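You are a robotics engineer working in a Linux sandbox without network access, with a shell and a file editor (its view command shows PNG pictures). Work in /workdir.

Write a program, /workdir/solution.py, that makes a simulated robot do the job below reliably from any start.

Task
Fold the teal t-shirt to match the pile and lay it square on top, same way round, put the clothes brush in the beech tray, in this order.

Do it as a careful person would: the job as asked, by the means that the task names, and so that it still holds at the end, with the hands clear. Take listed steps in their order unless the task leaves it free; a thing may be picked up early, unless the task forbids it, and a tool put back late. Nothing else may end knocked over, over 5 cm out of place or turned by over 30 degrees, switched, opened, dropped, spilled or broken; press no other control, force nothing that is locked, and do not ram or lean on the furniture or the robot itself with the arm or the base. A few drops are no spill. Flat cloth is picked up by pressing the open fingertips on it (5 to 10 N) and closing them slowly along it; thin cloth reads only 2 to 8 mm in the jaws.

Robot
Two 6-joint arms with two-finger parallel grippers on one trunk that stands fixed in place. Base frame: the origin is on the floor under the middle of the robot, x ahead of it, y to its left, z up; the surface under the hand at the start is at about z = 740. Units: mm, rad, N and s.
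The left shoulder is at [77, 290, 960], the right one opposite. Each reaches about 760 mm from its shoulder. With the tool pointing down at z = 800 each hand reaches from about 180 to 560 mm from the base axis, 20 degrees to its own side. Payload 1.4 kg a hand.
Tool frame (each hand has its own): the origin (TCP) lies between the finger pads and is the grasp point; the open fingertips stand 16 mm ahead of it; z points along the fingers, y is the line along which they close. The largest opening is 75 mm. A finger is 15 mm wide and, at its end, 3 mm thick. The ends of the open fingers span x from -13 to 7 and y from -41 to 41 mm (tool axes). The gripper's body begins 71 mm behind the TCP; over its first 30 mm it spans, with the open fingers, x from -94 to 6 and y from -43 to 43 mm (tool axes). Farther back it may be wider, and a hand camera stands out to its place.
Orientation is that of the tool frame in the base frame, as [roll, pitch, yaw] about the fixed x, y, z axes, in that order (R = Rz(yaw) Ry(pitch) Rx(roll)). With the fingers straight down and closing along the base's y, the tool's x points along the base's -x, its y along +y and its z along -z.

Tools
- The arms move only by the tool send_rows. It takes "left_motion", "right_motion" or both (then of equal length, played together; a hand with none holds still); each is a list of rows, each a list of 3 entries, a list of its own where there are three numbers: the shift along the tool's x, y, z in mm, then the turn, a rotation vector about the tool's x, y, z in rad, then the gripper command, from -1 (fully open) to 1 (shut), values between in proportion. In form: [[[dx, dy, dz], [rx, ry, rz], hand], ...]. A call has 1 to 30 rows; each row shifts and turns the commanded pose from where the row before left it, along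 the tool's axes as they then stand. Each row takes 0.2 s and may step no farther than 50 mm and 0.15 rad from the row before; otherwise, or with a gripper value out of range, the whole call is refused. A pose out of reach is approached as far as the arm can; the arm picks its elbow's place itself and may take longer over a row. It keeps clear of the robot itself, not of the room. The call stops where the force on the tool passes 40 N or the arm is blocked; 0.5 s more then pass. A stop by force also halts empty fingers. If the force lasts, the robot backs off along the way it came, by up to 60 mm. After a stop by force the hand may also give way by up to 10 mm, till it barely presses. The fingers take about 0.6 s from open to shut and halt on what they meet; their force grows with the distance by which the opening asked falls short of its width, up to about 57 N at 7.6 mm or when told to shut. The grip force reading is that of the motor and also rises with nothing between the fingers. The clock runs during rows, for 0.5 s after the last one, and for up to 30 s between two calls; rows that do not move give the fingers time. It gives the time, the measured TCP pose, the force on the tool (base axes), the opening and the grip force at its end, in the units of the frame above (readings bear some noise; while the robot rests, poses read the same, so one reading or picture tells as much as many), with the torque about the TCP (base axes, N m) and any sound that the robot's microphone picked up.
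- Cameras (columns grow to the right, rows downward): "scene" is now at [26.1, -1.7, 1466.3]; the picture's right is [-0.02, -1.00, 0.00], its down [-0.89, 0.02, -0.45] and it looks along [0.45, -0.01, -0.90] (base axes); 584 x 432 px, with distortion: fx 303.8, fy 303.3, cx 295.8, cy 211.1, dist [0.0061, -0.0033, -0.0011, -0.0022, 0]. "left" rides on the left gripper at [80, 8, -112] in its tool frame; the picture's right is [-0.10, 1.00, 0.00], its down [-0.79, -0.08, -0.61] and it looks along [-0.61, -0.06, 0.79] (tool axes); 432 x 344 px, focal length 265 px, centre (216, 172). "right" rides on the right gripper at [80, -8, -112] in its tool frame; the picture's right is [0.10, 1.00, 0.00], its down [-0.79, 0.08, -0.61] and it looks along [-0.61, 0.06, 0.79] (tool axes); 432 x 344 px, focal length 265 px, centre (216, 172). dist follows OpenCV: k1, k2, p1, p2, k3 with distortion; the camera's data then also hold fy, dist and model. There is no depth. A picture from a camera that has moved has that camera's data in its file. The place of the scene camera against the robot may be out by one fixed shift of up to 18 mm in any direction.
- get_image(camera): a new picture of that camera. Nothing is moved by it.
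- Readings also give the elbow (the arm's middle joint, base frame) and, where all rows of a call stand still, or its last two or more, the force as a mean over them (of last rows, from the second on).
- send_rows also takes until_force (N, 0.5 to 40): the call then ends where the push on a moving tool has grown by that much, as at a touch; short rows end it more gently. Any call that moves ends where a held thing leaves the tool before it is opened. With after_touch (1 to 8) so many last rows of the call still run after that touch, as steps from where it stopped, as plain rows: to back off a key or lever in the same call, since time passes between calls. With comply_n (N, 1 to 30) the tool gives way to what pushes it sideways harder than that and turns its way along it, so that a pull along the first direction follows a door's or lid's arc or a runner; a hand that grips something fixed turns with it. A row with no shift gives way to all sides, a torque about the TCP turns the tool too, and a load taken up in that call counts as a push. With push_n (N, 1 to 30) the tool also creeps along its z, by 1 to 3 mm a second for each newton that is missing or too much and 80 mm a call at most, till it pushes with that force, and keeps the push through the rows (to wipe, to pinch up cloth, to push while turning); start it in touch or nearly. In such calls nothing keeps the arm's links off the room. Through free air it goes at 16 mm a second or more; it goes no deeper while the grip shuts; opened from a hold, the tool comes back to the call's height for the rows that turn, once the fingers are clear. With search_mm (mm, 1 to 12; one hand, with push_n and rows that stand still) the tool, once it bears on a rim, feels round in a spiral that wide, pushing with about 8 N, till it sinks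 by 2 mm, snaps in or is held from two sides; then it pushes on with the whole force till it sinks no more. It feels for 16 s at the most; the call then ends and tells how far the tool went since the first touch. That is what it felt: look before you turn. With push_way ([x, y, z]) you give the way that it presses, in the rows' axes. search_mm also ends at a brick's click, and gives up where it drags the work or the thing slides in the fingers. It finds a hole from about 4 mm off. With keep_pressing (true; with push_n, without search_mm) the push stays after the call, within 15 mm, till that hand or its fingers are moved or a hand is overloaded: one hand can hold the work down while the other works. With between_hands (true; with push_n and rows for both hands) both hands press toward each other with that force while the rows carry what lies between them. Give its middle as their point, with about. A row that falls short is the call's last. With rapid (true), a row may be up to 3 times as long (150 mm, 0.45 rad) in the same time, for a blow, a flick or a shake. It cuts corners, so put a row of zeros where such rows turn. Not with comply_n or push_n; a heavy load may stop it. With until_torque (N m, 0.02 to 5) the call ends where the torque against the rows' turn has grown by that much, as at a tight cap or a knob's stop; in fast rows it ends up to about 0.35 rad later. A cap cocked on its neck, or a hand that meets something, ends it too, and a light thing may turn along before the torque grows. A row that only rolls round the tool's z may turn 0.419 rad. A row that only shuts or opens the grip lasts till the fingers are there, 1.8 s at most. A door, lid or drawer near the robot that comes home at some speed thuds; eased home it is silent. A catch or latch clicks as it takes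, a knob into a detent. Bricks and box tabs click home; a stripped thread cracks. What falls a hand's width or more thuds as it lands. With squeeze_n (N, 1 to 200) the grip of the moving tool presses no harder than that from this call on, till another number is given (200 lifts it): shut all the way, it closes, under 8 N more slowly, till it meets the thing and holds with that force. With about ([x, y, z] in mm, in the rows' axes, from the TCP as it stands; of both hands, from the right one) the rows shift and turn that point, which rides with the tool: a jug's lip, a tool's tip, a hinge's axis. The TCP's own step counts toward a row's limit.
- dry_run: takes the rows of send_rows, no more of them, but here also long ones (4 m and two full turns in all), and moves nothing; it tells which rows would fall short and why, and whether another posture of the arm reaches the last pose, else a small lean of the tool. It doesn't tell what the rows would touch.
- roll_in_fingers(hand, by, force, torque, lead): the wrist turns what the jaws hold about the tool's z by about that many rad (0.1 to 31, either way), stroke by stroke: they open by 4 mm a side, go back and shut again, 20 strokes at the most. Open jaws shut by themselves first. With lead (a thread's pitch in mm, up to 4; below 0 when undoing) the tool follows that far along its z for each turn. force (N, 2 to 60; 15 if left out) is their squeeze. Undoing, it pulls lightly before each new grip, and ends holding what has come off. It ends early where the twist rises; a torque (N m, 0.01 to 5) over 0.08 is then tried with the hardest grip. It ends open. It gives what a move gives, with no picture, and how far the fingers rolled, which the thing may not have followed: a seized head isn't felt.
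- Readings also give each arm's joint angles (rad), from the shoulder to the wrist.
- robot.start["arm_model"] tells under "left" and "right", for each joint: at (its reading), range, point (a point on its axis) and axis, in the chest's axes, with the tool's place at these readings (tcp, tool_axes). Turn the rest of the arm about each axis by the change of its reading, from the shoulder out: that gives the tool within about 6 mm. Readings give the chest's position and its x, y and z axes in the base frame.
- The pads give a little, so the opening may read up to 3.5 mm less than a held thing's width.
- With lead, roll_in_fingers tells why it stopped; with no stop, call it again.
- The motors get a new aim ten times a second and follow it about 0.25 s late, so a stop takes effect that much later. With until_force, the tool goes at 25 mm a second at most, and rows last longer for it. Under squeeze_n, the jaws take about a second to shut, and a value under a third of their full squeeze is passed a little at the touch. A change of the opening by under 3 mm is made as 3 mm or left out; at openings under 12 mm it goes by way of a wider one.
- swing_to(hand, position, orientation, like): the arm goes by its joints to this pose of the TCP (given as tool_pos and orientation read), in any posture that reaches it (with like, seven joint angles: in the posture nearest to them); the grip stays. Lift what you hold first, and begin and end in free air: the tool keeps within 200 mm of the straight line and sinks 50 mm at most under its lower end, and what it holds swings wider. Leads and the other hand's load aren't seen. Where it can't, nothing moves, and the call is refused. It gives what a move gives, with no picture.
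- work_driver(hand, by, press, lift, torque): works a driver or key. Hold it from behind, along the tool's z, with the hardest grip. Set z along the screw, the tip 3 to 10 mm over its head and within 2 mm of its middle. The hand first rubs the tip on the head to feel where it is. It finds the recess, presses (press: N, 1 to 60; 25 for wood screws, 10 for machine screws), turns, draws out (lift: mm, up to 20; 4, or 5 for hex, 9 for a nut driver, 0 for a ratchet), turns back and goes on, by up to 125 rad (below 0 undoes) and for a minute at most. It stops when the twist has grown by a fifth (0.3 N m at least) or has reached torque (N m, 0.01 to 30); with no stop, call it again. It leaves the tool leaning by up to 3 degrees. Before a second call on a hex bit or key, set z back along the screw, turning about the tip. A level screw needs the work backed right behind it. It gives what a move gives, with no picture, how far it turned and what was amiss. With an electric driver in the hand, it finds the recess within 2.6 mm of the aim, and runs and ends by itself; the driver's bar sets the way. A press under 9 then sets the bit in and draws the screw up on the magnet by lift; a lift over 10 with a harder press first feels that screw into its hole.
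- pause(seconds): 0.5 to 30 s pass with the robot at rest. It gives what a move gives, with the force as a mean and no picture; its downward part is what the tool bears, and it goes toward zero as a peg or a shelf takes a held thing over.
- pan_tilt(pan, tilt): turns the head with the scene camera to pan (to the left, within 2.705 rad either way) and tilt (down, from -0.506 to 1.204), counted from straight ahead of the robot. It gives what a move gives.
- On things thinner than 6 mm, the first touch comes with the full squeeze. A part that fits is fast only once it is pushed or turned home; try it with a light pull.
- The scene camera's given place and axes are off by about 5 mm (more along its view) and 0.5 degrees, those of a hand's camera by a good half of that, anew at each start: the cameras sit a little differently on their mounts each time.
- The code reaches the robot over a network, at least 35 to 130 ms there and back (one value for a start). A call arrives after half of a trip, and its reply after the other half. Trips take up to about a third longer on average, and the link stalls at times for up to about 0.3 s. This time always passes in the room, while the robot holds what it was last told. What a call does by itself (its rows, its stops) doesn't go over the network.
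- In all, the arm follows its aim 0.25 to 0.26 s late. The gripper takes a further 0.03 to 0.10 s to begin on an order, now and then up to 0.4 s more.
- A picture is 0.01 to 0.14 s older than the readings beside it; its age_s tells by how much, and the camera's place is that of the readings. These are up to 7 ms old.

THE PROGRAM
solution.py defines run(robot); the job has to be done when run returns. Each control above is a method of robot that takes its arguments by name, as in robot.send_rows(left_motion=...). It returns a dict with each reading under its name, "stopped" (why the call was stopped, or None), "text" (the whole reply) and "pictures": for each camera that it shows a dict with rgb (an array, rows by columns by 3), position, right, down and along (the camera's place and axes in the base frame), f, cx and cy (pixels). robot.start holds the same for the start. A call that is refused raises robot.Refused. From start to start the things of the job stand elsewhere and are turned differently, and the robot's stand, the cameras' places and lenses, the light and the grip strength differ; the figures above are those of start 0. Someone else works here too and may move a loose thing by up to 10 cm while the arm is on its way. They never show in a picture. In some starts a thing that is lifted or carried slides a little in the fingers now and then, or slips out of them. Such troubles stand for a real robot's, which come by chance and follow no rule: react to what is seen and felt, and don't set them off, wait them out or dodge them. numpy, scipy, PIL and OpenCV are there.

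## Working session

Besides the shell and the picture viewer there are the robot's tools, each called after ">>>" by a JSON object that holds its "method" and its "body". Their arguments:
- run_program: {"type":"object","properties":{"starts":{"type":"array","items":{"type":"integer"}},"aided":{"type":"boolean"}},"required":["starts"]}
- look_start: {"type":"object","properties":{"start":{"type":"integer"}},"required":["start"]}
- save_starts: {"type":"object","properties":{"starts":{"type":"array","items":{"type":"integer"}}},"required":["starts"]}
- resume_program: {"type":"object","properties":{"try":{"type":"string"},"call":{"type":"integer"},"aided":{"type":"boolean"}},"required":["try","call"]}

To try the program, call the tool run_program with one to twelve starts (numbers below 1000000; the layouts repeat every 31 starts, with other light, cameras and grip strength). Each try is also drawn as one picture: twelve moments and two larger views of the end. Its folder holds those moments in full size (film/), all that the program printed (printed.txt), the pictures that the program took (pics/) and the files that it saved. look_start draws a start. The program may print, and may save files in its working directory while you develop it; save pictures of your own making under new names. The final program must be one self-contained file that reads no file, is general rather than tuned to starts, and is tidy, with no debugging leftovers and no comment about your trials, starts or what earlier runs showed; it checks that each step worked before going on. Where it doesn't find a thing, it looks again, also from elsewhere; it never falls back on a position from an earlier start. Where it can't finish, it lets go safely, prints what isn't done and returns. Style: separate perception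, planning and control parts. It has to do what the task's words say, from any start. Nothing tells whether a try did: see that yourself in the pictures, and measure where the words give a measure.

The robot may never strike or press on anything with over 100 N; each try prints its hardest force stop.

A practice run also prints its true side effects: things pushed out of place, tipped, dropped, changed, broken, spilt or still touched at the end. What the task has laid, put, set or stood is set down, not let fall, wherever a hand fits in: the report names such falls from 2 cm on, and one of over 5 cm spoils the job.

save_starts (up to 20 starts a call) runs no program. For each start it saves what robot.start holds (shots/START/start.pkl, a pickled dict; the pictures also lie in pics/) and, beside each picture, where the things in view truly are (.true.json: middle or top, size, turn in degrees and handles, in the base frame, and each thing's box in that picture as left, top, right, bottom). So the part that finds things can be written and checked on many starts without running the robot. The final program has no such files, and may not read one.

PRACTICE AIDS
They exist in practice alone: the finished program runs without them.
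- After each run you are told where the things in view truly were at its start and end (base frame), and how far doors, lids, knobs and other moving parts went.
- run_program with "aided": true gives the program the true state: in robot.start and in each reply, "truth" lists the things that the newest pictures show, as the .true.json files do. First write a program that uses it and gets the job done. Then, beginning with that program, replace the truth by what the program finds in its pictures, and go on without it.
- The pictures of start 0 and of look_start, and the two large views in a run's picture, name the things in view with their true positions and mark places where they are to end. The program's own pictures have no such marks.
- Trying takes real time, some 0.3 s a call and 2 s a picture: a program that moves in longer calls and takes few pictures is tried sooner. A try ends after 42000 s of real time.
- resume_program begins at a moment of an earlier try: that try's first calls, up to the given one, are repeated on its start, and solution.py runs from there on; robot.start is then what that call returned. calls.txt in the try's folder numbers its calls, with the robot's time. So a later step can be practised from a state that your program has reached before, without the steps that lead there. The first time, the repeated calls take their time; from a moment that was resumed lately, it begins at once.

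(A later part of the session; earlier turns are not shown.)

```bash
cd /workdir && cat src/a_head.py src/b_see.py
```

```text
"""Folds the teal t-shirt, lays it on the pile, then puts the clothes brush in the tray.

Lengths are in mm and angles in degrees, in the robot's base frame, unless a name says otherwise.
"""
import math
from dataclasses import dataclass, field, replace

import cv2
import numpy as np
from scipy.interpolate import PchipInterpolator
from scipy.ndimage import gaussian_filter1d
from scipy.optimize import least_squares
from scipy.spatial import ConvexHull
from scipy.spatial.transform import Rotation

HANDS = ("left", "right")
SIDE = {"left": 1.0, "right": -1.0}
UP = np.array([0.0, 0.0, 1.0])
FULL_OPENING = 75.0
TABLE_Z = 740.0
CLOTH_Z = TABLE_Z + 3
PLATE_CORNER = np.array([152.7, 401.0, 910.0])  # the plate that carries the arms: x, |y|, z
PLATE_REAR = -71.5
PILE_TOP = TABLE_Z + 38
TRAY_RIM, TRAY_FLOOR = 25.0, 5.0  # heights over the table


class Trouble(Exception):
    """A step has not worked."""


def norm(v):
    return float(np.linalg.norm(v))


def unit(v):
    return np.asarray(v, float) / max(norm(v), 1e-9)


def way(angle):
    """The level unit vector of a heading."""
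    return np.array([math.cos(math.radians(angle)), math.sin(math.radians(angle))])


def heading(v):
    return math.degrees(math.atan2(v[1], v[0]))


def wrap(angle, period=360.0):
    return (angle + period / 2) % period - period / 2


def at(xy, z):
    return np.array([xy[0], xy[1], z], float)


def turn(rotvec):
    return cv2.Rodrigues(np.asarray(rotvec, float))[0]


def rotvec_of(axes):
    return Rotation.from_matrix(axes).as_rotvec()


@dataclass
class Box:
    """A thing on the table. Its own axes run along its heading (on clothes, toward the collar) and to the left of it."""
    middle: np.ndarray
    heading: float
    size: tuple

    def at(self, middle, heading):
        return Box(np.array(middle, float), float(heading), self.size)

    def axes(self):
        return np.array([way(self.heading), way(self.heading + 90)])

    def point(self, ahead, left):
        return self.middle + np.array([ahead, left]) @ self.axes()

    def local(self, points):
        return (points - self.middle) @ self.axes().T

    def corners(self, margin=0.0):
        a, b = np.array(self.size) / 2 + margin
        return np.array([self.point(a, b), self.point(-a, b), self.point(-a, -b), self.point(a, -b)])

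    def distance(self, points):
        """How far points lie outside the box; below zero inside it."""
        out = np.abs(self.local(points)) - np.array(self.size) / 2
        return np.linalg.norm(np.maximum(out, 0), axis=-1) + np.minimum(out.max(-1), 0)


# ---------------------------------------------------------------------------------------------
# Perception
# ---------------------------------------------------------------------------------------------

class Camera:
    """The place, axes and lens with which a picture was taken."""

    def __init__(self, picture, fix=np.zeros(6)):
        self.rgb = np.asarray(picture["rgb"], np.float32)
        self.eye = np.array(picture["position"], float) + fix[:3]
        self.axes = turn(fix[3:]) @ np.array([picture["right"], picture["down"], picture["along"]], float).T
        self.focal = np.array([picture["f"], picture.get("fy", picture["f"])])
        self.centre = np.array([picture["cx"], picture["cy"]])
        self.dist = picture.get("dist", [0.0] * 5)

    def pixels(self, points):
        local = (points - self.eye) @ self.axes
        x, y = (np.clip(local[..., i] / np.maximum(local[..., 2], 1.0), -2, 2) for i in (0, 1))
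        k1, k2, p1, p2, k3 = self.dist
        r = x * x + y * y
        swell = 1 + r * (k1 + r * (k2 + r * k3))
        bent = [x * swell + 2 * p1 * x * y + p2 * (r + 2 * x * x), y * swell + 2 * p2 * x * y + p1 * (r + 2 * y * y)]
        return np.stack(bent, -1) * self.focal + self.centre

    def colours(self, points):
        """The colours seen toward a two-dimensional array of points; NaN outside the picture."""
        return cv2.remap(self.rgb, self.pixels(points).astype(np.float32), None, cv2.INTER_LINEAR, borderValue=(math.nan,) * 3)


def plate_edge(picture):
    """Rays from the scene camera to the rim of the robot's dark plate, each with the rim's true place and outward direction."""
    camera = Camera(picture)
    front, side, top = PLATE_CORNER
    rim = [(x, y, s, 0) for y in np.arange(40 - side, side - 39, 12) for x, s in ((front, 1), (PLATE_REAR, -1))]
    rim += [(x, s * side, 0, s) for x in np.arange(PLATE_REAR + 12, front - 11, 4) for s in (-1, 1)]
    points, outward = np.array([at(r[:2], top) for r in rim]), np.array([at(r[2:], 0) for r in rim])
    steps = np.arange(-40, 40.1, 0.25)
    grey = camera.colours(points[:, None] + steps[:, None] * outward[:, None]).mean(2)
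    blur = lambda width, order: np.nan_to_num(gaussian_filter1d(grey, width, order=order, mode="nearest"))
    rise, rows = blur(4, 1), np.arange(len(grey))
    peak = (rise / (blur(12, 0) + 10)).argmax(1)
    peak = np.where(np.abs(np.arange(len(steps)) - peak[:, None]) < 10, rise, 0).argmax(1)
    deep, inner, outer = (np.nan_to_num(grey[rows, np.clip(peak + d, 0, len(steps) - 1)]) for d in (-40, -14, 14))
    good = (outer > 1.2 * inner + 4) & (inner < 1.8 * np.nanmedian(grey[:, :40]))
    good &= (np.abs(inner - deep) < 0.25 * (outer - inner)) & (np.abs(steps[peak]) < 35)
    return (points + steps[peak, None] * outward - camera.eye)[good], points[good], outward[good]


def aim_scene_camera(pictures):
    """The shift and turn of the scene camera that bring the robot's plate to where its pictures show it."""
    rays, points, outward = (np.vstack(part) for part in zip(*map(plate_edge, pictures)))
    doubt = np.array([9.0, 9.0, 6.0, 0.005, 0.005, 0.005])

    def misfit(fix, slack):
        eye, turned = np.array(pictures[0]["position"]) + fix[:3], rays @ turn(fix[3:]).T
        gaps = ((eye + turned * (PLATE_CORNER[2] - eye[2]) / turned[:, 2:] - points) * outward).sum(1) / slack
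        return np.concatenate([0.7 * np.sign(gaps) * np.sqrt(np.log1p(gaps ** 2)), fix / doubt])

    fix = np.zeros(6)
    for slack in (12.0, 5.0, 2.0, 1.0):
        fix = least_squares(misfit, fix, x_scale=doubt, args=(slack,)).x
    return fix


class View:
    """A picture redrawn as a part of the table seen from straight above, with masks of what lies there."""

    def __init__(self, camera, low=(120.0, -720.0), high=(900.0, 760.0), step=1.5):
        self.eye, self.low, self.step = camera.eye, np.array(low, float), step
        y, x = np.mgrid[low[1]:high[1]:step, low[0]:high[0]:step]
        self.grid = np.stack([x, y], -1)
        rgb = camera.colours(np.stack([x, y, np.full_like(x, CLOTH_Z)], -1))
        self.seen = np.isfinite(rgb[..., 0])
        if self.eye[0] < PLATE_CORNER[0] and self.eye[2] > PLATE_CORNER[2] + 100:
            over = self.lifted(self.grid, PLATE_CORNER[2])
            self.seen &= (over[..., 0] > PLATE_CORNER[0] + 2) | (np.abs(over[..., 1]) > PLATE_CORNER[1] + 2)
        rgb = cv2.GaussianBlur(np.nan_to_num(rgb, nan=100.0), (0, 0), 1.0) + 6
        greyish = self.seen & (rgb.min(2) > 0.75 * rgb.max(2)) & (rgb.max(2) < 235)
        if greyish.any():
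            cast = np.median(rgb[greyish], axis=0)
            rgb = rgb * cast.mean() / cast
        red, green, blue = np.moveaxis(rgb, -1, 0)
        self.brightness = rgb.mean(2)
        self.vivid = 1 - rgb.min(2) / rgb.max(2)
        self.redness = (red - green) / np.maximum(red - blue, 1)
        self.teal = self.seen & (green > 1.45 * red) & (blue > 0.76 * green) & (blue < 1.3 * green)
        self.warm = self.seen & (red > 1.3 * blue) & (red > green) & (green > blue)

    def lifted(self, points, z):
        """Where things that seem to lie at these places of the table are, if they are at height z."""
        return self.eye[:2] + (points - self.eye[:2]) * (self.eye[2] - z) / (self.eye[2] - CLOTH_Z)

    def dropped(self, points, z):
        """Where on the table points at height z seem to lie."""
        return self.eye[:2] + (points - self.eye[:2]) * (self.eye[2] - CLOTH_Z) / (self.eye[2] - z)

    def sample(self, layer, points):
        cells = np.round((np.asarray(points) - self.low) / self.step).astype(int)
        return layer[np.clip(cells[..., 1], 0, layer.shape[0] - 1), np.clip(cells[..., 0], 0, layer.shape[1] - 1)]

    def outlines(self, mask, least_area, neck=6.0):
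        """The outlines of a mask's patches, largest first, with links narrower than neck cut."""
        size = 2 * round(neck / self.step / 2) + 1
        mask = cv2.morphologyEx(mask.astype(np.uint8), cv2.MORPH_CLOSE, np.ones((3, 3), np.uint8))
        cv2.drawContours(mask, cv2.findContours(mask, cv2.RETR_EXTERNAL, cv2.CHAIN_APPROX_NONE)[0], -1, 1, cv2.FILLED)
        mask = cv2.morphologyEx(mask, cv2.MORPH_OPEN, cv2.getStructuringElement(cv2.MORPH_ELLIPSE, (size, size)))
        found = [self.low + self.step * c[:, 0] for c in cv2.findContours(mask, cv2.RETR_EXTERNAL, cv2.CHAIN_APPROX_NONE)[0]]
        return sorted((o for o in found if area(o) > least_area), key=area, reverse=True)

    def true_edge(self, outline):
        """The part of an outline that is not merely the edge of what the camera sees."""
        inner = cv2.erode(self.seen.astype(np.uint8), np.ones((7, 7), np.uint8), borderValue=0)
        return outline[self.sample(inner, outline) > 0]


def area(outline):
    return cv2.contourArea(outline.astype(np.float32))


def bounding_box(outline):
    """The smallest box round an outline, headed along its longer side."""
    middle, (a, b), angle = cv2.minAreaRect(outline.astype(np.float32))
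    return Box(np.array(middle), wrap(angle + 90 * (b > a), 180), (max(a, b), min(a, b)))


def beyond(points, corners):
    """How far each point lies outside the convex hull of the corners; below zero inside it."""
    planes = ConvexHull(corners).equations
    return (points @ planes[:, :2].T + planes[:, 2]).max(-1)


@dataclass
class Shape:
    """A rigid thing's size, and the corners and heights that make its silhouette."""
    size: tuple
    heights: tuple
    corners: tuple = None

    def silhouette(self, view, middle, heading):
        box = Box(middle, heading, self.size)
        corners = np.array([box.point(*c) for c in self.corners]) if self.corners else box.corners()
        return np.vstack([view.dropped(corners, TABLE_Z + z) for z in self.heights])

    def fit(self, view, outline, guess):
        """Moves the silhouette from a guess onto an outline. Also gives the share of it that the outline bears out."""
        points = view.true_edge(outline)[::2]
        pose = np.array([*guess.middle, guess.heading])

        def gaps(pose, points):
            return beyond(points, self.silhouette(view, pose[:2], pose[2]))

        for slack in (15.0, 6.0, 3.0):
            near = points[np.abs(gaps(pose, points)) < 4 * slack]
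            if len(near) > 12:
                pose = least_squares(gaps, pose, loss="cauchy", f_scale=slack, args=(near,)).x
        borne = (np.abs(gaps(pose, points)) < 9).sum() * 2.2 * view.step
        return Box(pose[:2], pose[2], self.size), borne / ConvexHull(self.silhouette(view, pose[:2], pose[2])).area

    def best_fit(self, view, outlines, turns=(0,), least_share=0.5):
        """The thing's place on the outline that suits it best, or None."""
        fits = []
        for outline in outlines:
            box = bounding_box(view.lifted(outline, TABLE_Z + np.mean(self.heights)))
            if 0.6 < box.size[0] / self.size[0] < 1.45 and box.size[1] < self.size[1] + 80:
                fits += [self.fit(view, outline, box.at(box.middle, box.heading + t)) for t in turns]
        box, share = max(fits, key=lambda fit: fit[1], default=(None, 0))
        return box if share > least_share else None


PILE = Shape((234.0, 204.0), (20, 30), ((118, 103), (-113, 95), (-116, -105), (108, -110)))
TOPPED_PILE = Shape((240.0, 212.0), (20, 48))
TRAY = Shape((191.0, 102.0), (11, 29))
BRUSH = Shape((118.0, 43.0), (22, 39))


def find_tray(view):
    outlines = [o for o in view.outlines(view.warm, 9000) if area(o) < 32000]
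    return TRAY.best_fit(view, outlines)


def find_brush(view):
    return BRUSH.best_fit(view, view.outlines(view.warm & (view.redness > 0.565) & (view.redness < 0.8), 1500, 14))


def print_place(view, outline):
    """The middle of the pale print within a garment's outline, or None."""
    inside = cv2.fillPoly(np.zeros(view.seen.shape, np.uint8), [((outline - view.low) / view.step).astype(np.int32)], 1)
    patches = view.outlines((inside > 0) & view.seen & ~view.teal, 800, 12)
    return patches[0].mean(0) if patches else None


def find_pile(view):
    """The pile of folded shirts, headed away from the print on its top."""
    for outline in view.outlines(view.teal, 25000, 20)[::-1]:
        box = bounding_box(view.lifted(outline, PILE_TOP))
        if box.size[0] < 300:
            mark = print_place(view, outline)
            collar = 0.0 if mark is None else heading(box.middle - view.lifted(mark, PILE_TOP))
            return follow_pile(view, box.at(box.middle, collar + wrap(box.heading - collar, 90)))
    return None


def follow_pile(view, guess, shape=PILE):
    """The pile near a guess, or None."""
    outlines = view.outlines(view.teal, 15000, 8)
    if not outlines:
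        return None
    outline = max(outlines, key=lambda o: cv2.pointPolygonTest(o.astype(np.float32), guess.middle.tolist(), True))
    box, share = max((shape.fit(view, outline, guess.at(guess.middle, guess.heading + t)) for t in (0, -15, 15)), key=lambda fit: fit[1])
    return replace(box, size=PILE.size) if share > 0.35 else None


def find_shirt(view, pile):
    """The outline of the loose shirt, counterclockwise, or None."""
    off_pile = beyond(view.grid, PILE.silhouette(view, pile.middle, pile.heading)) > 8
    outlines = view.outlines(view.teal & off_pile, 30000, 8)
    if not outlines:
        return None
    return outlines[0] if cv2.contourArea(outlines[0].astype(np.float32), True) > 0 else outlines[0][::-1]


def edge_point(outline, corner_heading, distance):
    """A point of an outline and the inward heading there, a distance on (counterclockwise) from its outermost corner."""
    path = np.roll(outline, -int(np.argmax(outline @ way(corner_heading))), axis=0)[::int(np.sign(distance))]
    reach = np.maximum.accumulate(np.linalg.norm(path - path[0], axis=1))
    before, point, after = (path[np.abs(reach - abs(distance) - d) < 8].mean(0) for d in (-45, 0, 10))
    return point, heading(after - before) + 90 * np.sign(distance)


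def strip_edges(outline, strip, ahead):
    """How far to the left of a strip's axis its right and its left edge lie at a station."""
    local = strip.local(outline)
    across = local[np.abs(local[:, 0] - ahead) < 15, 1]
    middle = (across.min() + across.max()) / 2
    return np.median(across[across <= middle]), np.median(across[across >= middle])


def measure_strip(outline, about):
    """The box along the middle line of the shirt with its sides folded under, headed roughly as given."""
    box = bounding_box(outline)
    box = box.at(box.middle, about + wrap(box.heading - about, 180))
    stations = np.linspace(-0.42, 0.36, 12) * box.size[0]
    edges = np.array([strip_edges(outline, box, s) for s in stations])
    slope, offset = np.polyfit(stations, edges.mean(1), 1)
    box = box.at(box.point(0, offset), box.heading + math.degrees(math.atan(slope)))
    ahead = box.local(outline)[:, 0]
    hem, collar = np.percentile(ahead, (4, 99))
    return Box(box.point((hem + collar) / 2, 0), box.heading, (collar - hem, float(np.diff(edges).max())))


def find_clutter(view, brush):
    """Points of the table on which something other than the clothes and the brush lies."""
    usual = cv2.medianBlur(np.clip(view.brightness, 0, 255).astype(np.uint8), 61)
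    odd = view.seen & ((view.vivid > 0.35) | (view.brightness < 0.75 * usual))
    known = cv2.dilate(view.teal.astype(np.uint8), np.ones((25, 25), np.uint8)) > 0
    known |= beyond(view.grid, np.vstack([BRUSH.silhouette(view, brush.middle, brush.heading), brush.corners()])) < 20
    return np.vstack([np.empty((0, 2)), *view.outlines(odd & ~known, 150, 9)])
```

```bash
cd /workdir && cat src/c_kin.py src/d_plan.py
```

```text
# ---------------------------------------------------------------------------------------------
# Planning: the arms' geometry
# ---------------------------------------------------------------------------------------------

FINGERTIP = np.array([-3.0, 0.0, 16.0])
WRIST = np.array([-44.0, 0.0, -166.3])
UPPER_ARM, FOREARM, WRIST_LINK, SHOULDER_Z = 264.0, 252.2, 74.0, 960.0
JOINT_GIVE = np.array([1.0, 1.0, 0.6, 5.0, 4.6, 4.6]) / 80e3  # rad per N mm
JOINT_LAG = np.array([3.5, 12.0, 7.0, 5.0]) / 1000  # rad by which friction holds the first four joints back
JOINT_SAG = np.array([0.0, 3.0, -3.0, 2.0]) / 1000
# Spheres round a hand, in tool axes (x, y, z, radius): camera, body, wrist.
HAND_HULL = np.array([[90, 0, -125, 24], [0, 40, -77, 7], [0, -40, -77, 7], [-92, 41, -78, 8], [-92, -41, -78, 8],
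                      [-72, 0, -92, 24], [35, 0, -115, 16], [-44, 0, -125, 36], [-44, 0, -178, 40]], float)


def arm_base(hand):
    return np.array([60.0, 300.0 * SIDE[hand]])


def tool_axes(yaw=0.0, lean=0.0, toward=None):
    """Fingers down, closing square to the heading yaw, their tips leaning toward a heading (yaw if left out)."""
    upright = turn(UP * math.radians(yaw)) @ np.diag([-1.0, 1.0, -1.0])
    hinge = at(way((yaw if toward is None else toward) - 90), 0)
    return turn(hinge * math.radians(lean)) @ upright


class Arm:
    """An arm's posture for a given place of its fingertips and given tool axes (joint angles in rad)."""

    def __init__(self, hand, tip, axes):
        self.tip, self.axes = tip, axes
        self.tcp = tip - axes @ FINGERTIP
        self.wrist = self.tcp + axes @ WRIST
        self.base = at(arm_base(hand), SHOULDER_Z)
        ahead = at(unit((self.wrist - self.base)[:2]), 0)
        self.hinge = np.array([-ahead[1], ahead[0], 0.0])
        pitch = math.atan2(axes[:, 2] @ ahead, axes[2, 2]) % (2 * math.pi)
        self.cuff = self.wrist - WRIST_LINK * (ahead * math.sin(pitch) + UP * math.cos(pitch))
        self.shoulder = self.base + 20.0 * ahead
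        span = self.cuff - self.shoulder
        self.stretch = norm(span)
        bend = math.acos(min(1, max(-1, (self.stretch ** 2 - UPPER_ARM ** 2 - FOREARM ** 2) / (2 * UPPER_ARM * FOREARM))))
        self.lift = math.atan2(span @ ahead, span[2]) - math.atan2(FOREARM * math.sin(bend), UPPER_ARM + FOREARM * math.cos(bend))
        self.bend = bend + 0.24
        self.nod = pitch - self.lift - self.bend
        self.sway = math.asin(min(1, max(-1, axes[:, 2] @ self.hinge)))
        unrolled = ahead * math.cos(pitch) - UP * math.sin(pitch)
        self.roll = math.atan2(-unrolled @ axes[:, 1], unrolled @ axes[:, 0])
        self.elbow = self.shoulder + UPPER_ARM * (ahead * math.sin(self.lift) + UP * math.cos(self.lift))
        self.wrist_motor = self.wrist - 66.0 * unrolled
        self.hull = self.tcp + HAND_HULL[:, :3] @ axes.T
        self.main_joints = np.array([math.atan2(ahead[1], ahead[0]), self.lift, self.bend, self.nod])

    def strain(self, floor=TABLE_Z):
        """By how much each joint limit, and the room to the floor and to the robot's plate, is overstepped."""
        joints = [(self.stretch - 510) / 150, self.lift - 2.0, self.bend - 2.85, abs(self.nod) - 1.48,
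                  abs(self.sway) - 1.3, abs(self.roll) - 2.0]
        outside = self.hull.copy()
        outside[:, 1] = np.abs(outside[:, 1])
        outside -= PLATE_CORNER
        to_plate = np.linalg.norm(np.maximum(outside, 0), axis=1) + np.minimum(outside.max(1), 0)
        radii = HAND_HULL[:, 3]
        return np.maximum(np.concatenate([joints, (floor + 5 + radii - self.hull[:, 2]) / 120, (radii + 24 - to_plate) / 120]), 0)

    def spheres(self):
        links = [self.shoulder + t * (self.elbow - self.shoulder) for t in (0, 0.25, 0.5, 0.75)]
        links += [self.elbow + t * (self.cuff - self.elbow) for t in (0, 0.25, 0.5, 0.75, 1)]
        fingers = [self.tcp, self.tcp + self.axes @ np.array([-16.0, 0.0, -32.0])]
        radii = [52, 52, 52, 52, 66, 34, 34, 34, 53, 37, 16, 30]
        return np.vstack([self.hull, links, self.wrist_motor, fingers]), np.concatenate([HAND_HULL[:, 3], radii])

    def gaps_to(self, other):
        (a, radii_a), (b, radii_b) = self.spheres(), other.spheres()
        return (np.linalg.norm(a[:, None] - b, axis=2) - radii_b).min(1) - radii_a

    def jacobian(self):
        """For each joint, the shift and the turn of the fingertips that it makes per rad."""
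        pivots = np.array([self.base, self.shoulder, self.elbow, self.cuff, self.wrist, self.wrist])
        hinges = np.array([UP, self.hinge, self.hinge, self.hinge, unit(np.cross(self.hinge, self.wrist - self.cuff)), self.axes[:, 2]])
        return np.hstack([np.cross(hinges, self.tip - pivots), hinges])

    def nudged(self, angles):
        """The pose that results when the first joints are turned on by small angles."""
        change = angles @ self.jacobian()[:len(angles)]
        return self.tip + change[:3], turn(change[3:]) @ self.axes

    def braced(self, force):
        """The pose to ask for so that the soft joints hold this one against a force on the fingertips."""
        return self.nudged(-JOINT_GIVE * (self.jacobian()[:, :3] @ force))


def settle(tips, wishes, free=None, floor=TABLE_Z, other=None, level=False):
    """The tool axes nearest to the wished ones that the arms can take up, and the strain that is left.

    Turning about the direction free costs less. other is the posture of an arm that holds still.
    With level, a hand's two fingertips stay at the same height.
    """
    hands = list(tips)
    tips = {h: at(tips[h], max(tips[h][2], floor)) for h in hands}
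    weight = np.eye(3) if free is None else np.eye(3) - 0.6 * np.outer(free, free)

    def strains(turns):
        arms = [Arm(h, tips[h], turn(r) @ wishes[h]) for h, r in zip(hands, turns.reshape(-1, 3))]
        parts = [arm.strain(floor) for arm in arms]
        parts += [[level * arm.axes[2, 1]] for arm in arms]
        arms += [other] if other else []
        if len(arms) == 2:
            parts.append(np.maximum(25 - arms[0].gaps_to(arms[1]), 0) / 200)
        return np.concatenate(parts)

    def costs(turns):
        return np.concatenate([(turns.reshape(-1, 3) @ weight).ravel(), 15 * strains(turns)])

    def lean_out(h):
        hinge = at(way(heading(tips[h][:2] - arm_base(h)) - 90), 0)
        return min((hinge * a for a in np.arange(-0.4, 1.9, 0.1)),
                   key=lambda r: math.hypot(norm(r), 15 * norm(Arm(h, tips[h], turn(r) @ wishes[h]).strain(floor))))

    turns = np.zeros(3 * len(hands))
    if np.abs(strains(turns)).max() > 0.01:
        first = np.concatenate([lean_out(h) for h in hands])
        turns = first + least_squares(lambda r: costs(first + r), turns, bounds=(-0.7, 0.7), x_scale=0.1, max_nfev=40, ftol=1e-3).x
    return {h: turn(r) @ wishes[h] for h, r in zip(hands, turns.reshape(-1, 3))}, np.abs(strains(turns)).max()


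@dataclass
class Stop:
    """A point on the hands' way: fingertip places, wished tool axes and openings, each by hand.

    What is left out stays as it was. The way there is made in steps of at most pace mm, in rows rows at least.
    loads are the forces (N) that the fingertips are to bear there.
    """
    tips: dict
    axes: dict = field(default_factory=dict)
    opening: float = None
    pace: float = 30.0
    rows: int = 1
    free: np.ndarray = None
    floor: float = TABLE_Z
    loads: dict = field(default_factory=dict)


# ---------------------------------------------------------------------------------------------
# Planning: the job
#
# The shirt is pinched at the hem and the shoulder on its left fold line, hung up, and laid down with
# a sweep out and back that leaves both sides folded under: a strip. The pile is slid up to the strip's
# hem. The strip is lifted by its middle and drawn onto the pile, which folds its lower half under.
# Then the pile is slid back to its place.
# ---------------------------------------------------------------------------------------------

STRIP_SIZE = (460.0, 216.0)
STRIP_HEADING = 77.0
STRIP_ENDS = {"left": (226.0, 104.0), "right": (-206.0, 103.0)}  # where the pinches end, in the strip's axes
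STRIP_SPARE = {"left": 10.0, "right": -20.0}  # a little narrower at the hem, which is to lie hidden
HEM_GAP = 16.0  # between the strip and the pile
PILE_DRAG = 2.4  # N
PILE_GYRATION = 85.0  # the radius at which friction resists the pile's turning
BRUSH_GRIP = 12.0  # height of the fingertips over the foot of the brush
HANDOVER = Box(np.array([400.0, 0.0]), 0.0, BRUSH.size)


def level_axes(places, wishes, z=CLOTH_Z):
    """Tool axes near the wished ones with which each hand's two fingertips meet the table together."""
    hinge = next(iter(wishes.values()))[:, 1]
    return settle({h: at(places[h], z) for h in places}, wishes, hinge, level=True)[0]


def plan_strip(pile, tray, clutter):
    """Where the strip is to lie: clear of other things, and with room for the pile at its hem."""
    def cost(strip):
        wish = np.array([max(372.0, pile.middle[0] - 30), -47.0])
        crowding = max(22 - strip.distance(clutter).min(initial=99), 0) + max(18 - tray.distance(pile_berth(strip).corners()).min(), 0)
        return norm(strip.point(-strip.size[0] / 2, 0) - wish) + 3 * crowding

    hems = [np.array([x, y]) for x in np.arange(352.0, 383, 5) for y in np.arange(-97.0, -46, 5)]
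    return min((Box(hem + way(STRIP_HEADING) * STRIP_SIZE[0] / 2, STRIP_HEADING, STRIP_SIZE) for hem in hems), key=cost)


def pile_berth(strip):
    """The pile in line with a strip, its collar end toward the strip's hem."""
    return Box(strip.point(-(strip.size[0] + PILE.size[0]) / 2 - HEM_GAP, 0), strip.heading, PILE.size)


def plan_brush_rest(strip, pile, clutter):
    """A free place left of the strip where the brush can wait."""
    def cost(rest):
        crowding = max(50 - rest.distance(clutter).min(initial=99), 0) + max(70 - strip.distance(rest.corners()).min(), 0)
        return norm(rest.middle - (290, 530)) + 6 * crowding

    nearest = max(pile.corners()[:, 0].min() + 5, 235)
    places = [np.array([x, y]) for x in nearest + np.arange(0, 200, 10) for y in np.arange(470.0, 620, 10)]
    return min((Box(place, 80.0, BRUSH.size) for place in places), key=cost)


def fold_line_pinch(shirt, hand, deeper=0.0):
    """Where and with which tool axes a hand pinches the left fold line: the right at the hem, the left at the shoulder."""
    corner, distance, inset = {"right": (142, 88, 17), "left": (70, -182, 11)}[hand]
    edge, inward = edge_point(shirt, corner, distance)
    place = {hand: edge + (inset + deeper) * way(inward)}
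    return place, level_axes(place, {hand: tool_axes(0)})


def wrap_course(held, strip):
    """The way of the hands from the two pinches on the fold line to the laid strip, in parts; then the way that lets go."""
    along, across = way(strip.heading), way(strip.heading - 90)
    ends = {h: strip.point(*STRIP_ENDS[h]) for h in HANDS}
    first = (held["left"] + held["right"])[:2] / 2
    hang = (ends["left"] + ends["right"]) / 2 + 65 * across
    between = hang + (45, -85)

    def carried(middle, angle, span, z, left, right):
        return Stop({h: at(middle + SIDE[h] * way(angle) * span / 2, z) for h in HANDS}, {"left": left, "right": right})

    def swept(out, z, lean, spare=1.0, **more):
        tips = {h: at(ends[h] + (out + spare * STRIP_SPARE[h]) * across, z + spare * STRIP_SPARE[h]) for h in HANDS}
        axes = {h: tool_axes(strip.heading - 2 - 5 * SIDE[h], lean, strip.heading - 92) for h in HANDS}
        return Stop(tips, axes, free=at(along, 0), **more)

    lift = [Stop({"left": at(held["left"], 800)}, pace=20),
            carried(0.7 * first + 0.3 * between, 15, 360, 840, tool_axes(15, 15, 0), tool_axes(25, 30, 60)),
            carried(0.2 * first + 0.8 * between, 42, 405, 940, tool_axes(40, 20, 0), tool_axes(45, 20, 30)),
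            carried((between + hang) / 2, 62, 428, 1060, tool_axes(58, 35, 0), tool_axes(72, 30, 0)),
            swept(72, 1140, 45, 0.5), swept(12, 1150, 45, 0.5, pace=15)]
    out = [swept(37, 1110, 42, 0.7, pace=15), swept(187, 1011, 35, pace=22), swept(273, 925, 35, pace=22)]
    back = [swept(136, 855, 30, 0.5, pace=20), swept(25, 772, 20, 0, pace=20), swept(0, 752, 20, 0, pace=10)]
    let_go = [swept(-3, 758, 20, 0, opening=30, rows=3), swept(-15, 780, 10, 0, pace=10), swept(-5, 830, 0, 0)]
    return [lift, out, back], let_go


def middle_pinches(strip, outline, deeper=0.0):
    """Where and with which tool axes the hands pinch the two edges of the strip, on the line of its last fold."""
    station = strip.size[0] / 2 - 236
    right, left = strip_edges(outline, strip, station)
    places = {"left": strip.point(station, left - 15 - deeper), "right": strip.point(station, right + 15 + deeper)}
    return places, level_axes(places, {"left": tool_axes(strip.heading - 90, 10), "right": tool_axes(strip.heading - 75, 10)}, 745)


def flip_course(held, axes, strip, pile):
    """The way that draws the strip, held at its middle, in an arch onto the pile; then the way that lets go."""
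    first, last = (held["left"] + held["right"])[:2] / 2, pile.point(-100, 0)
    span = norm((held["left"] - held["right"])[:2]) + 4
    top = PILE_TOP - TABLE_Z

    def stop(share, height, wider=0.0, pace=49.0, **more):
        turned = share * wrap(pile.heading - strip.heading)
        left = way(strip.heading + 90 + turned)
        tips = {h: at(first + share * (last - first) + SIDE[h] * left * (span + wider) / 2, TABLE_Z + height) for h in HANDS}
        return Stop(tips, {h: turn(UP * math.radians(turned)) @ axes[h] for h in HANDS}, pace=pace, free=at(left, 0), **more)

    keys = np.array([(0.01, 25), (0.2, 100), (0.5, 140), (0.72, 152), (0.9, 118), (1.0, top + 22)])
    run = np.concatenate([[0], np.cumsum(np.linalg.norm(np.diff(keys, axis=0) * (norm(last - first), 1), axis=1))])
    arch = PchipInterpolator(run, keys)(np.linspace(0, run[-1], int(run[-1] / 20) + 2)[1:])
    let_go = [stop(1, top + 24, opening=32, rows=3, floor=PILE_TOP), stop(1.012, top + 55, 20, 10), stop(0.96, top + 95, 40, 30)]
    return [[stop(*keys[0], pace=10)], [stop(*point) for point in arch]], let_go


def arc(pile, distance, turned):
    """The pile after it has slid to its left by a distance (below zero: to its right) while turning evenly."""
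    chord = distance * np.sinc(turned / 360)
    return pile.at(pile.middle + chord * way(pile.heading + 90 + turned / 2), pile.heading + turned)


def plan_arcs(pile, goal, leeway):
    """One or two arcs, each a distance and a turn, that take the pile near a goal. leeway weighs x, y and heading."""
    distance = pile.local(goal.middle)[1]
    count = 1 if norm(goal.middle - pile.middle) < 130 else 2

    def misfit(guess):
        end = pile
        for turned in guess[1:]:
            end = arc(end, guess[0], turned)
        miss = np.array([*(end.middle - goal.middle), wrap(end.heading - goal.heading)]) / leeway
        return np.concatenate([miss, guess[1:] / (0.35 * abs(guess[0]) + 1)])

    length, *turns = least_squares(misfit, [distance / count] + [0.0] * count).x
    return [(length, turned) for turned in turns]


def in_groups(stops, size=5):
    count = math.ceil(len(stops) / size)
    return [stops[len(stops) * i // count:len(stops) * (i + 1) // count] for i in range(count)]


def push_course(pile, arcs, topped):
    """Groups of stops with which the open right hand pushes the pile by its side along arcs; then the way off it."""
    side = np.sign(arcs[0][0])
    lean, drag = (18, 1.3 * PILE_DRAG) if topped else (10, PILE_DRAG)
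    first_lean = -14 if side > 0 else lean  # at the table's end the wrist keeps away from the wall
    start = pile.middle

    def stop(pile, ahead, gap, z=749.0, force=0.0, pace=30.0):
        push = pile.heading + 90 * side
        tilt = min(lean, first_lean + 16 * (gap < 20) + norm(pile.middle - start) / 5)
        tip = at(pile.point(ahead, -side * (pile.size[1] / 2 + 10 + gap)), z)
        return Stop({"right": tip}, {"right": tool_axes(wrap(push + 177), tilt, push)}, FULL_OPENING, pace,
                    floor=745, loads={"right": -force * at(way(push), 0)})

    groups = []
    for distance, turned in arcs:
        ahead = float(np.clip(PILE_GYRATION ** 2 * math.radians(turned) / distance, -58, 58))
        if not groups:
            groups.append([stop(pile, ahead, 40, 860, pace=48), stop(pile, ahead, 40, 780), stop(pile, ahead, 40, 751, pace=8)])
        groups.append([stop(pile, ahead, 12, pace=14), stop(pile, ahead, 3, pace=10), stop(pile, ahead, 0, force=drag, pace=8)])
        steps = math.ceil(abs(distance) / 12)
        groups += in_groups([stop(arc(pile, t * distance, t * turned), ahead, 0, force=drag) for t in np.arange(1, steps + 1) / steps])
        pile = arc(pile, distance, turned)
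        groups.append([stop(pile, ahead, 2, 750, pace=10), stop(pile, ahead, 14, 750, pace=12)])
    return groups, [stop(pile, ahead, 19, 760, pace=15), stop(pile, ahead, 40, 860, pace=40)]


def two_hand_course(stop, poses, gap, force):
    """Groups of stops with which both hands close in on the pile and take it through poses; then the way off it."""
    first, last = poses[0], poses[-1]
    groups = [[stop(first, gap, 105, pace=48), stop(first, gap, 34), stop(first, gap, 2, pace=8)],
              [stop(first, 3, pace=8), stop(first, 0, force=force / 2, pace=6)]]
    groups += in_groups([stop(pose, 0, force=force) for pose in poses[1:]])
    return groups, [stop(last, 2, 1, pace=8), stop(last, 0.5 * gap, 16, pace=10), stop(last, gap, 45, pace=20), stop(last, gap, 115, pace=35)]


def shares(pile, goal):
    steps = math.ceil(math.hypot(norm(goal.middle - pile.middle), 2.4 * wrap(goal.heading - pile.heading)) / 12)
    return np.linspace(0, 1, steps + 2)


def berth_course(pile, berth):
    """The open fingers of the two hands straddle opposite corners of the pile and guide it to its berth."""
    half = np.array(pile.size) / 2
    opening = 56.0

    def pose(share):
        askew = (1 - share) * wrap(pile.heading - berth.heading)
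        ahead, left = (1 - share) * berth.local(pile.middle)
        return berth.at(berth.point(min(ahead, half[0] - half @ np.abs(way(askew)) + 12 * (1 - share)), left), berth.heading + askew)

    def stop(pile, gap, height=0.0, force=0.0, pace=30.0):
        outward = at(way(pile.heading + 45), 0)
        axes = {"left": tool_axes(pile.heading - 135, 32), "right": tool_axes(pile.heading - 135, -10)}
        tips = {h: at(pile.point(*SIDE[h] * half), 747.5 + height) + SIDE[h] * outward * (gap + 7 - opening / 2) - 3 * axes[h][:, 0] for h in HANDS}
        return Stop(tips, axes, opening, pace, floor=745, free=axes["left"][:, 1], loads={h: SIDE[h] * force * outward for h in HANDS})

    return two_hand_course(stop, [pile] + [pose(share) for share in shares(pile, berth)[1:]], 24, 4.0)


def twist_course(pile, goal, tray):
    """The shut fingers of the two hands push on opposite sides of the pile, near its ends, and turn it clockwise."""
    contact = np.array([80.0, pile.size[1] / 2])

    def pose(share):
        return pile.at(pile.middle + min(2.5 * share, 1) * (goal.middle - pile.middle), pile.heading + share * wrap(goal.heading - pile.heading))

    def stop(pile, gap, height=0.0, force=0.0, pace=30.0):
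        outward = at(way(pile.heading + 90), 0)
        axes = {"left": tool_axes(-75, 25), "right": tool_axes(-65, 12, pile.heading + 90)}
        girth = {h: np.abs(outward @ axes[h]) @ [7.5, 3, 0] for h in HANDS}
        tips = {h: at(pile.point(*SIDE[h] * contact), 746 + height) + SIDE[h] * outward * (gap + girth[h]) - 3 * axes[h][:, 0] for h in HANDS}
        return Stop(tips, axes, 0, pace, floor=745, free=outward, loads={h: SIDE[h] * force * outward for h in HANDS})

    gap = float(np.clip(tray.distance(pile.point(*-contact)) - 22, 14, 30))
    return two_hand_course(stop, [pose(share) for share in shares(pile, goal)], gap, 1.1 * PILE_DRAG)


def brush_axes(hand, brush, z, pitch=0.0):
    """The tool axes with which a hand holds the brush across its width, and how far they make it hang lower."""
    reach = heading(brush.middle - arm_base(hand))
    options = []
    for yaw in (brush.heading, brush.heading + 180):
        if abs(wrap(yaw - reach)) < 112:
            wish = tool_axes(yaw, pitch)
            hinge = at(way(reach - 90), 0)
            axes = settle({hand: at(brush.middle, z)}, {hand: wish}, hinge)[0][hand]
            options.append((norm(rotvec_of(axes @ wish.T)) + abs(wrap(yaw - reach)) / 1000, axes, axes @ wish.T))
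    _, axes, tilt = min(options, key=lambda option: option[0])
    return axes, np.abs(brush.axes() @ tilt[2, :2]) @ brush.size / 2


def carry_course(hand, start, goal, z, pitch, clearance, pile):
    """The way that takes the held brush, low and round the pile, to above a goal where the fingertips are to end at height z."""
    axes, droop = brush_axes(hand, goal, z, pitch)
    height = z + droop + clearance
    course = [Stop({hand: at(start, min(height, start[2] + 14))}, pace=15)]
    line = np.linspace(start[:2], goal.middle, 20)
    if pile.distance(line).min() < 90:
        corner = pile.point(pile.size[0] / 2 + 90, pile.size[1] / 2 + 100)
        course.append(Stop({hand: at(corner, height)}, {hand: tool_axes(heading(-axes[:2, 0]), pitch)}, pace=25))
    course.append(Stop({hand: at(goal.middle, height)}, {hand: axes}, pace=25))
    return course
```

```bash
cd /workdir && cat src/e_ctl.py src/f_job.py
```

```text
# ---------------------------------------------------------------------------------------------
# Control: moving the arms
# ---------------------------------------------------------------------------------------------

class Hands:
    """Plays ways on the robot and keeps track of what each hand was last told."""

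    def __init__(self, robot):
        self.robot = robot
        self.reply = robot.start
        self.squeeze = 50.0
        self.told = {h: self.pose(h) for h in HANDS}
        self.aim, self.sent = dict(self.told), dict(self.told)
        self.drag = {h: np.zeros(4) for h in HANDS}
        self.jaws = {h: 0.0 if self.grip_force(h) > 5 else min(self.opening(h), FULL_OPENING) for h in HANDS}

    def pose(self, hand):
        axes = Rotation.from_euler("xyz", self.reply[hand + "_orientation"]).as_matrix()
        return np.array(self.reply[hand + "_tool_pos"], float) + axes @ FINGERTIP, axes

    def tip(self, hand):
        return self.pose(hand)[0]

    def opening(self, hand):
        return self.reply[hand + "_opening"]

    def grip_force(self, hand):
        return self.reply[hand + "_grasp_force"]

    def move(self, *stops):
        """Takes the hands through the stops."""
        hands = [h for h in HANDS if any(h in stop.tips for stop in stops)]
        course = [{h: (*self.told[h], self.jaws[h]) for h in hands}]
        for stop in stops:
            course += self.leg(course[-1], stop)
        course, setbacks = course[1:], 0
        while course:
            size = math.ceil(len(course) / math.ceil(len(course) / 30))
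            part, course = course[:size], course[size:]
            if not self.send(part):
                setbacks += 1
                course = self.rejoin(part, course, setbacks)

    def leg(self, start, stop):
        """The poses, row by row, that lead from start to a stop."""
        other = next((Arm(h, *self.aim[h]) for h in HANDS if h not in stop.tips), None)
        wishes = {h: stop.axes.get(h, self.aim[h][1]) for h in stop.tips}
        axes, self.strain = settle(stop.tips, wishes, stop.free, stop.floor, other)
        end = dict(start)
        for h, tip in stop.tips.items():
            self.aim[h] = (np.array(tip, float), axes[h])
            opening = stop.opening[h] if isinstance(stop.opening, dict) else stop.opening
            end[h] = (*Arm(h, *self.aim[h]).braced(stop.loads.get(h, np.zeros(3))), start[h][2] if opening is None else opening)
        poses = [start]
        for pose in self.between(start, end, min(stop.pace, 41), stop.rows):
            if min(pose[h][0][2] for h in stop.tips) > stop.floor + 8:
                eased, _ = settle({h: pose[h][0] for h in stop.tips}, {h: pose[h][1] for h in stop.tips}, stop.free, stop.floor, other)
                pose.update({h: (pose[h][0], eased[h], pose[h][2]) for h in eased})
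            poses += self.between(poses[-1], pose, 42, 1, 0.13)
        return poses[1:]

    @staticmethod
    def between(start, end, pace, rows, turn_pace=0.12):
        turns = {h: rotvec_of(start[h][1].T @ end[h][1]) for h in start}
        for h in start:
            travel = norm(end[h][0] - start[h][0]) + 17 * norm(turns[h])
            rows = max(rows, math.ceil(travel / pace), math.ceil(norm(turns[h]) / turn_pace))
        return [{h: (start[h][0] + t * (end[h][0] - start[h][0]), start[h][1] @ turn(t * turns[h]),
                     start[h][2] + t * (end[h][2] - start[h][2])) for h in start} for t in np.arange(1, rows + 1) / rows]

    def send(self, poses):
        """One call of rows. Tells whether they were all played in full."""
        motion = {}
        for h in poses[0]:
            rows = []
            for *wanted, self.jaws[h] in (pose[h] for pose in poses):
                (last_tip, last_axes), (tip, axes) = self.sent[h], self.lead(h, *wanted)
                shift = last_axes.T @ (tip - axes @ FINGERTIP - last_tip) + FINGERTIP
                grip = float(np.clip(1 - 2 * self.jaws[h] / FULL_OPENING, -1, 1))
                rows.append([shift.tolist(), rotvec_of(last_axes.T @ axes).tolist(), grip])
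                self.told[h], self.sent[h] = wanted, (tip, axes)
            motion[h + "_motion"] = rows
        self.reply = self.robot.send_rows(squeeze_n=self.squeeze, **motion)
        short = [h for h in poses[0] if self.reply["stopped"] or h + " hand out of reach" in self.reply["text"]]
        for h in short:
            self.told[h] = self.sent[h] = self.pose(h)
            self.drag[h] = np.zeros(4)
        return not short

    def lead(self, hand, tip, axes):
        """The pose to send for a wanted one: ahead of it by what friction holds the moving joints back."""
        arm = Arm(hand, tip, axes)
        moved = arm.main_joints - Arm(hand, *self.told[hand]).main_joints
        self.drag[hand] = np.clip(self.drag[hand] + np.clip(moved / 0.012, -0.5, 0.5), -1, 1)
        return arm.nudged((JOINT_LAG * self.drag[hand] - JOINT_SAG))

    def rejoin(self, part, rest, setbacks):
        """After a call that fell short: the poses that lead from where the hands are on along their way."""
        here = {h: (*self.told[h], self.jaws[h]) for h in part[0]}
        gaps = [max(norm(here[h][0] - pose[h][0]) for h in here) for pose in part]
        if setbacks > 3 or min(gaps) > 60 or "blocked" in (self.reply["stopped"] or ""):
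            self.aim.update({h: self.pose(h) for h in here})
            raise Trouble("an arm could not follow its way")
        if self.reply["stopped"]:
            rest = part[min(int(np.argmin(gaps)) + 1, len(part) - 1):] + rest
        return self.between(here, rest[0], 30, 1) + rest[1:] if rest else []

    def pinch(self, places, axes, opening, top=TABLE_Z, clear=18.0, press=6.0):
        """Presses the open fingertips on the cloth at the places and closes them along it."""
        places = {h: places[h] + axes[h][:2, 0] * np.clip(30 * axes[h][2, 0], -7, 7) for h in places}

        def over(height, offsets=None):
            return {h: at(places[h] + (offsets[h] if offsets else 0), top + height) for h in places}

        self.move(Stop(over(clear + 45), axes, opening, pace=48), Stop(over(clear), axes, pace=18))
        trim = {h: np.clip(0.6 * (places[h] - self.tip(h)[:2]), -6, 6) for h in places}
        firm, light = ({h: part * press * UP for h in places} for part in (1.0, 0.8))
        self.move(Stop(over(4, trim), axes, pace=6), Stop(over(3, trim), axes, pace=8, loads=light),
                  Stop(over(-1, trim), axes, 15, rows=math.ceil((opening - 15) / 6), loads=firm),
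                  Stop(over(0, trim), axes, 0, loads=firm), Stop(over(3, trim), axes, rows=3, loads=light))

    def skim(self, groups, way_off):
        """Moves just above the table, group by group, and makes up for the height by which each group ends off."""
        trim = {h: 0.0 for h in HANDS}
        for stops in groups:
            self.move(*[replace(stop, tips={h: tip + trim[h] * UP for h, tip in stop.tips.items()}) for stop in stops])
            for h, tip in stops[-1].tips.items():
                trim[h] = float(np.clip(trim[h] + 0.7 * (tip[2] - self.tip(h)[2]), -10, 8))
        self.move(*way_off)

    def let_go(self, hands, opening, rise=60.0):
        """Opens the fingers where they are and draws them off."""
        self.move(Stop({h: self.aim[h][0] + 3 * UP for h in hands}, opening=opening, rows=3),
                  Stop({h: self.aim[h][0] + rise * unit(UP - self.aim[h][1][:, 2]) for h in hands}, pace=15))

    def park(self, wide=350.0):
        """Takes both hands up and aside, out of the scene camera's view of the table."""
        rest = {h: np.array([330.0, wide * SIDE[h], 1090.0]) for h in HANDS}
        hands = [h for h in HANDS if norm(self.aim[h][0] - rest[h]) > 1]
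        if hands:
            self.move(Stop({h: np.maximum(self.aim[h][0], (270, -np.inf, 880)) for h in hands}, pace=45),
                      Stop({h: rest[h] for h in hands}, {h: tool_axes(10 * SIDE[h], 40) for h in hands}, pace=48))


# ---------------------------------------------------------------------------------------------
# Control: looking
# ---------------------------------------------------------------------------------------------

class Eyes:
    """Takes the pictures, and looks again, also from elsewhere, for what one of them does not show."""

    def __init__(self, robot, hands):
        self.robot, self.hands = robot, hands
        self.pan, self.fix, self.view = None, None, None

    def picture(self, camera):
        return self.robot.get_image(camera=camera)["pictures"][camera]

    def look(self, pan=0.0):
        """A new view of the whole table, with the hands out of the way."""
        pictures = []
        if pan != self.pan:
            self.robot.pan_tilt(pan=pan, tilt=1.2)
            pictures.append(self.picture("scene"))
        self.hands.park()
        pictures.append(self.picture("scene"))
        if pan != self.pan:
            self.pan, self.fix = pan, aim_scene_camera(pictures)
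        self.view = View(Camera(pictures[-1], self.fix))

    def find(self, name, finder, fresh=True):
        """What a finder makes of the table."""
        for pan in ([] if fresh else [None]) + [self.pan or 0.0, 0.3, -0.3]:
            if pan is not None:
                self.look(pan)
            found = finder(self.view)
            if found is not None:
                return found
        raise Trouble(f"the {name} is not to be seen")

    def close_view(self, hand, place):
        """The table round a place, as a hand's camera sees it."""
        return View(Camera(self.picture(hand)), place - 190, place + 190)


# ---------------------------------------------------------------------------------------------
# Control: the job, step by step
# ---------------------------------------------------------------------------------------------

LEAST_CLOTH = 1.0  # the opening under which the fingers are empty


class Job:
    def __init__(self, robot):
        self.hands = Hands(robot)
        self.eyes = Eyes(robot, self.hands)
        self.home = self.pile = self.tray = self.site = None
        self.to_do = ["fold the t-shirt and lay it on the pile", "put the clothes brush in the tray"]

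    def survey(self):
        """Finds the things, chooses the site for the folding and clears it of the brush."""
        self.home = self.pile = self.eyes.find("pile", find_pile)
        self.tray = self.eyes.find("tray", find_tray, fresh=False)
        brush = self.eyes.find("brush", find_brush, fresh=False)
        clutter = find_clutter(self.eyes.view, brush)
        clutter = clutter[self.tray.distance(clutter) > 60]
        self.site = plan_strip(self.pile, self.tray, clutter)
        rest = plan_brush_rest(self.site, self.pile, clutter)
        for _ in range(5):
            if norm(brush.middle - rest.middle) < 30:
                return
            self.shift_brush("left", brush, rest)
            brush = self.eyes.find("brush", find_brush)
        raise Trouble("the brush could not be moved out of the way")

    def see_shirt(self, fresh=True):
        return self.eyes.find("t-shirt", lambda view: find_shirt(view, self.pile), fresh)

    def see_pile(self, guess, shape=PILE, fresh=True):
        self.pile = self.eyes.find("pile", lambda view: follow_pile(view, guess, shape), fresh)

    def take_cloth(self, pinches, opening, **more):
        """Pinches the cloth, farther in and harder if a hand comes up empty. Gives the tool axes."""
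        empty = None
        for attempt in range(4):
            places, axes = pinches(4.0 * attempt)
            self.hands.pinch({h: places[h] for h in empty or places}, axes, opening + 3 * attempt, press=6.5 + 1.2 * attempt, **more)
            empty = [h for h in places if self.hands.opening(h) < LEAST_CLOTH]
            if not empty:
                return axes
            self.hands.let_go(empty, opening, 30)
        raise Trouble("the cloth could not be pinched")

    def carry_cloth(self, parts, let_go):
        for stops in parts:
            if min(self.hands.opening(h) for h in HANDS) < LEAST_CLOTH / 2:
                raise Trouble("the cloth slipped from the fingers")
            self.hands.move(*stops)
        self.hands.move(*let_go)

    def fold_sides(self):
        """Makes the shirt into a strip on the site."""
        hands = self.hands
        shirt = self.see_shirt(fresh=False)
        self.take_cloth(lambda deeper: fold_line_pinch(shirt, "right", deeper), 38)
        hem = hands.aim["right"][0][:2]
        hands.move(Stop({"right": at(hem + (18, -4), 775)}, pace=15),
                   Stop({"right": at(hem + (43, -24), 790)}, {"right": tool_axes(15, 35, 80)}))
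        self.take_cloth(lambda deeper: fold_line_pinch(shirt, "left", deeper), 38)
        self.carry_cloth(*wrap_course({h: hands.aim[h][0] for h in HANDS}, self.site))

    def fetch_pile(self):
        """Slides the pile up to the strip's hem."""
        strip = measure_strip(self.see_shirt(), self.site.heading)
        if abs(strip.size[0] - STRIP_SIZE[0]) > 70 or abs(strip.size[1] - STRIP_SIZE[1]) > 70:
            raise Trouble("the t-shirt's sides are not folded under")
        berth = pile_berth(strip)
        self.see_pile(self.pile, fresh=False)
        within_reach = berth.at((max(295, self.pile.middle[0] - 50), berth.middle[1] - 55), 38)
        arcs = plan_arcs(self.pile, within_reach, (15, 4, 3))
        self.hands.skim(*push_course(self.pile, arcs, topped=False))
        self.see_pile(within_reach)
        for _ in range(3):
            self.hands.skim(*berth_course(self.pile, berth))
            self.see_pile(berth)
            ahead, left = berth.local(self.pile.middle)
            if abs(ahead) < 15 and abs(left) < 10 and abs(wrap(self.pile.heading - berth.heading)) < 5:
                return

    def fold_onto_pile(self):
        shirt = self.see_shirt(fresh=False)
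        strip = measure_strip(shirt, self.site.heading)
        axes = self.take_cloth(lambda deeper: middle_pinches(strip, shirt, deeper), 42, top=TABLE_Z + 4, clear=26)
        self.carry_cloth(*flip_course({h: self.hands.tip(h) for h in HANDS}, axes, strip, self.pile))
        self.eyes.look()

    def return_pile(self):
        """Turns the pile back and pushes it to where it stood."""
        turned_back = self.home.at((max(self.home.middle[0], 305), self.pile.middle[1] - 10), self.home.heading + 2)
        self.hands.skim(*twist_course(self.pile, turned_back, self.tray))
        self.see_pile(turned_back, TOPPED_PILE)
        for _ in range(3):
            self.hands.skim(*push_course(self.pile, plan_arcs(self.pile, self.home, (6, 3, 3)), topped=True))
            self.see_pile(self.home, TOPPED_PILE)
            if abs(self.pile.local(self.home.middle)[1]) < 22:
                break
        if norm(self.pile.middle - self.home.middle) > 45:
            print("The pile stands a little off its first place.")

    def grasp_brush(self, hand, brush):
        """Takes the brush after a close look. Tells whether the hand holds it."""
        hands, z = self.hands, TABLE_Z + BRUSH_GRIP
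        for _ in range(3):
            axes = {hand: brush_axes(hand, brush, z)[0]}
            hands.move(Stop({hand: at(brush.middle, z) - 70 * axes[hand][:, 2]}, axes, FULL_OPENING, pace=45))
            seen = find_brush(self.eyes.close_view(hand, brush.middle))
            if seen is None:
                return False
            moved = norm(seen.middle - brush.middle) > 18 or abs(wrap(seen.heading - brush.heading, 180)) > 15
            brush = seen if moved else seen.at((seen.middle + brush.middle) / 2, seen.heading)
            if not moved:
                tips, axes = {hand: at(brush.middle, z)}, {hand: brush_axes(hand, brush, z)[0]}
                tips[hand][2] += 30 * abs(axes[hand][2, 1])
                hands.move(Stop(tips, axes, pace=12), Stop(tips, axes, 0, rows=2), Stop(tips, axes, rows=3))
                if self.holds_brush(hand):
                    return True
                hands.let_go([hand], FULL_OPENING)
        return False

    def holds_brush(self, hand):
        return 24 < self.hands.opening(hand) < 55

    def shift_brush(self, hand, brush, goal, floor=0.0, rim=0.0):
        """One try at taking the brush and setting it down at a goal, on a floor of some height behind a rim."""
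        hands = self.hands
        if not self.grasp_brush(hand, brush):
            return
        start, axes = hands.pose(hand)
        pitch, z = -math.degrees(math.asin(axes[2, 0])), start[2] + floor
        for stop in carry_course(hand, start, goal, z, pitch, rim - floor + 15, self.pile):
            hands.move(stop)
            if not self.holds_brush(hand):
                return hands.let_go([hand], FULL_OPENING)
        if rim:
            self.eyes.close_view(hand, goal.middle)
        axes, droop = brush_axes(hand, goal, z, pitch)
        hands.move(Stop({hand: at(goal.middle, z + droop)}, {hand: axes}, pace=7))
        hands.let_go([hand], hands.opening(hand) + 18, 70)

    def put_brush_in_tray(self):
        """The left hand brings the brush within the reach of the right one, which lays it in the tray."""
        for attempt in range(9):
            brush = self.eyes.find("brush", find_brush, fresh=attempt > 0)
            self.tray = self.eyes.find("tray", find_tray, fresh=False)
            if self.tray.distance(brush.corners(-8)).max() < 0:
                return
            if brush.middle[1] > 120:
                self.shift_brush("left", brush, HANDOVER)
            else:
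                self.shift_brush("right", brush, brush.at(self.tray.middle, self.tray.heading), TRAY_FLOOR, TRAY_RIM)
        raise Trouble("the brush does not lie in the tray")

    def work(self):
        self.survey()
        self.fold_sides()
        self.fetch_pile()
        self.fold_onto_pile()
        self.return_pile()
        self.to_do.pop(0)
        self.put_brush_in_tray()
        self.to_do.pop(0)


def run(robot):
    job = Job(robot)
    try:
        job.work()
    except (Trouble, robot.Refused) as trouble:
        print(f"Stopped: {trouble}. Not done: {'; '.join(job.to_do)}.")
```

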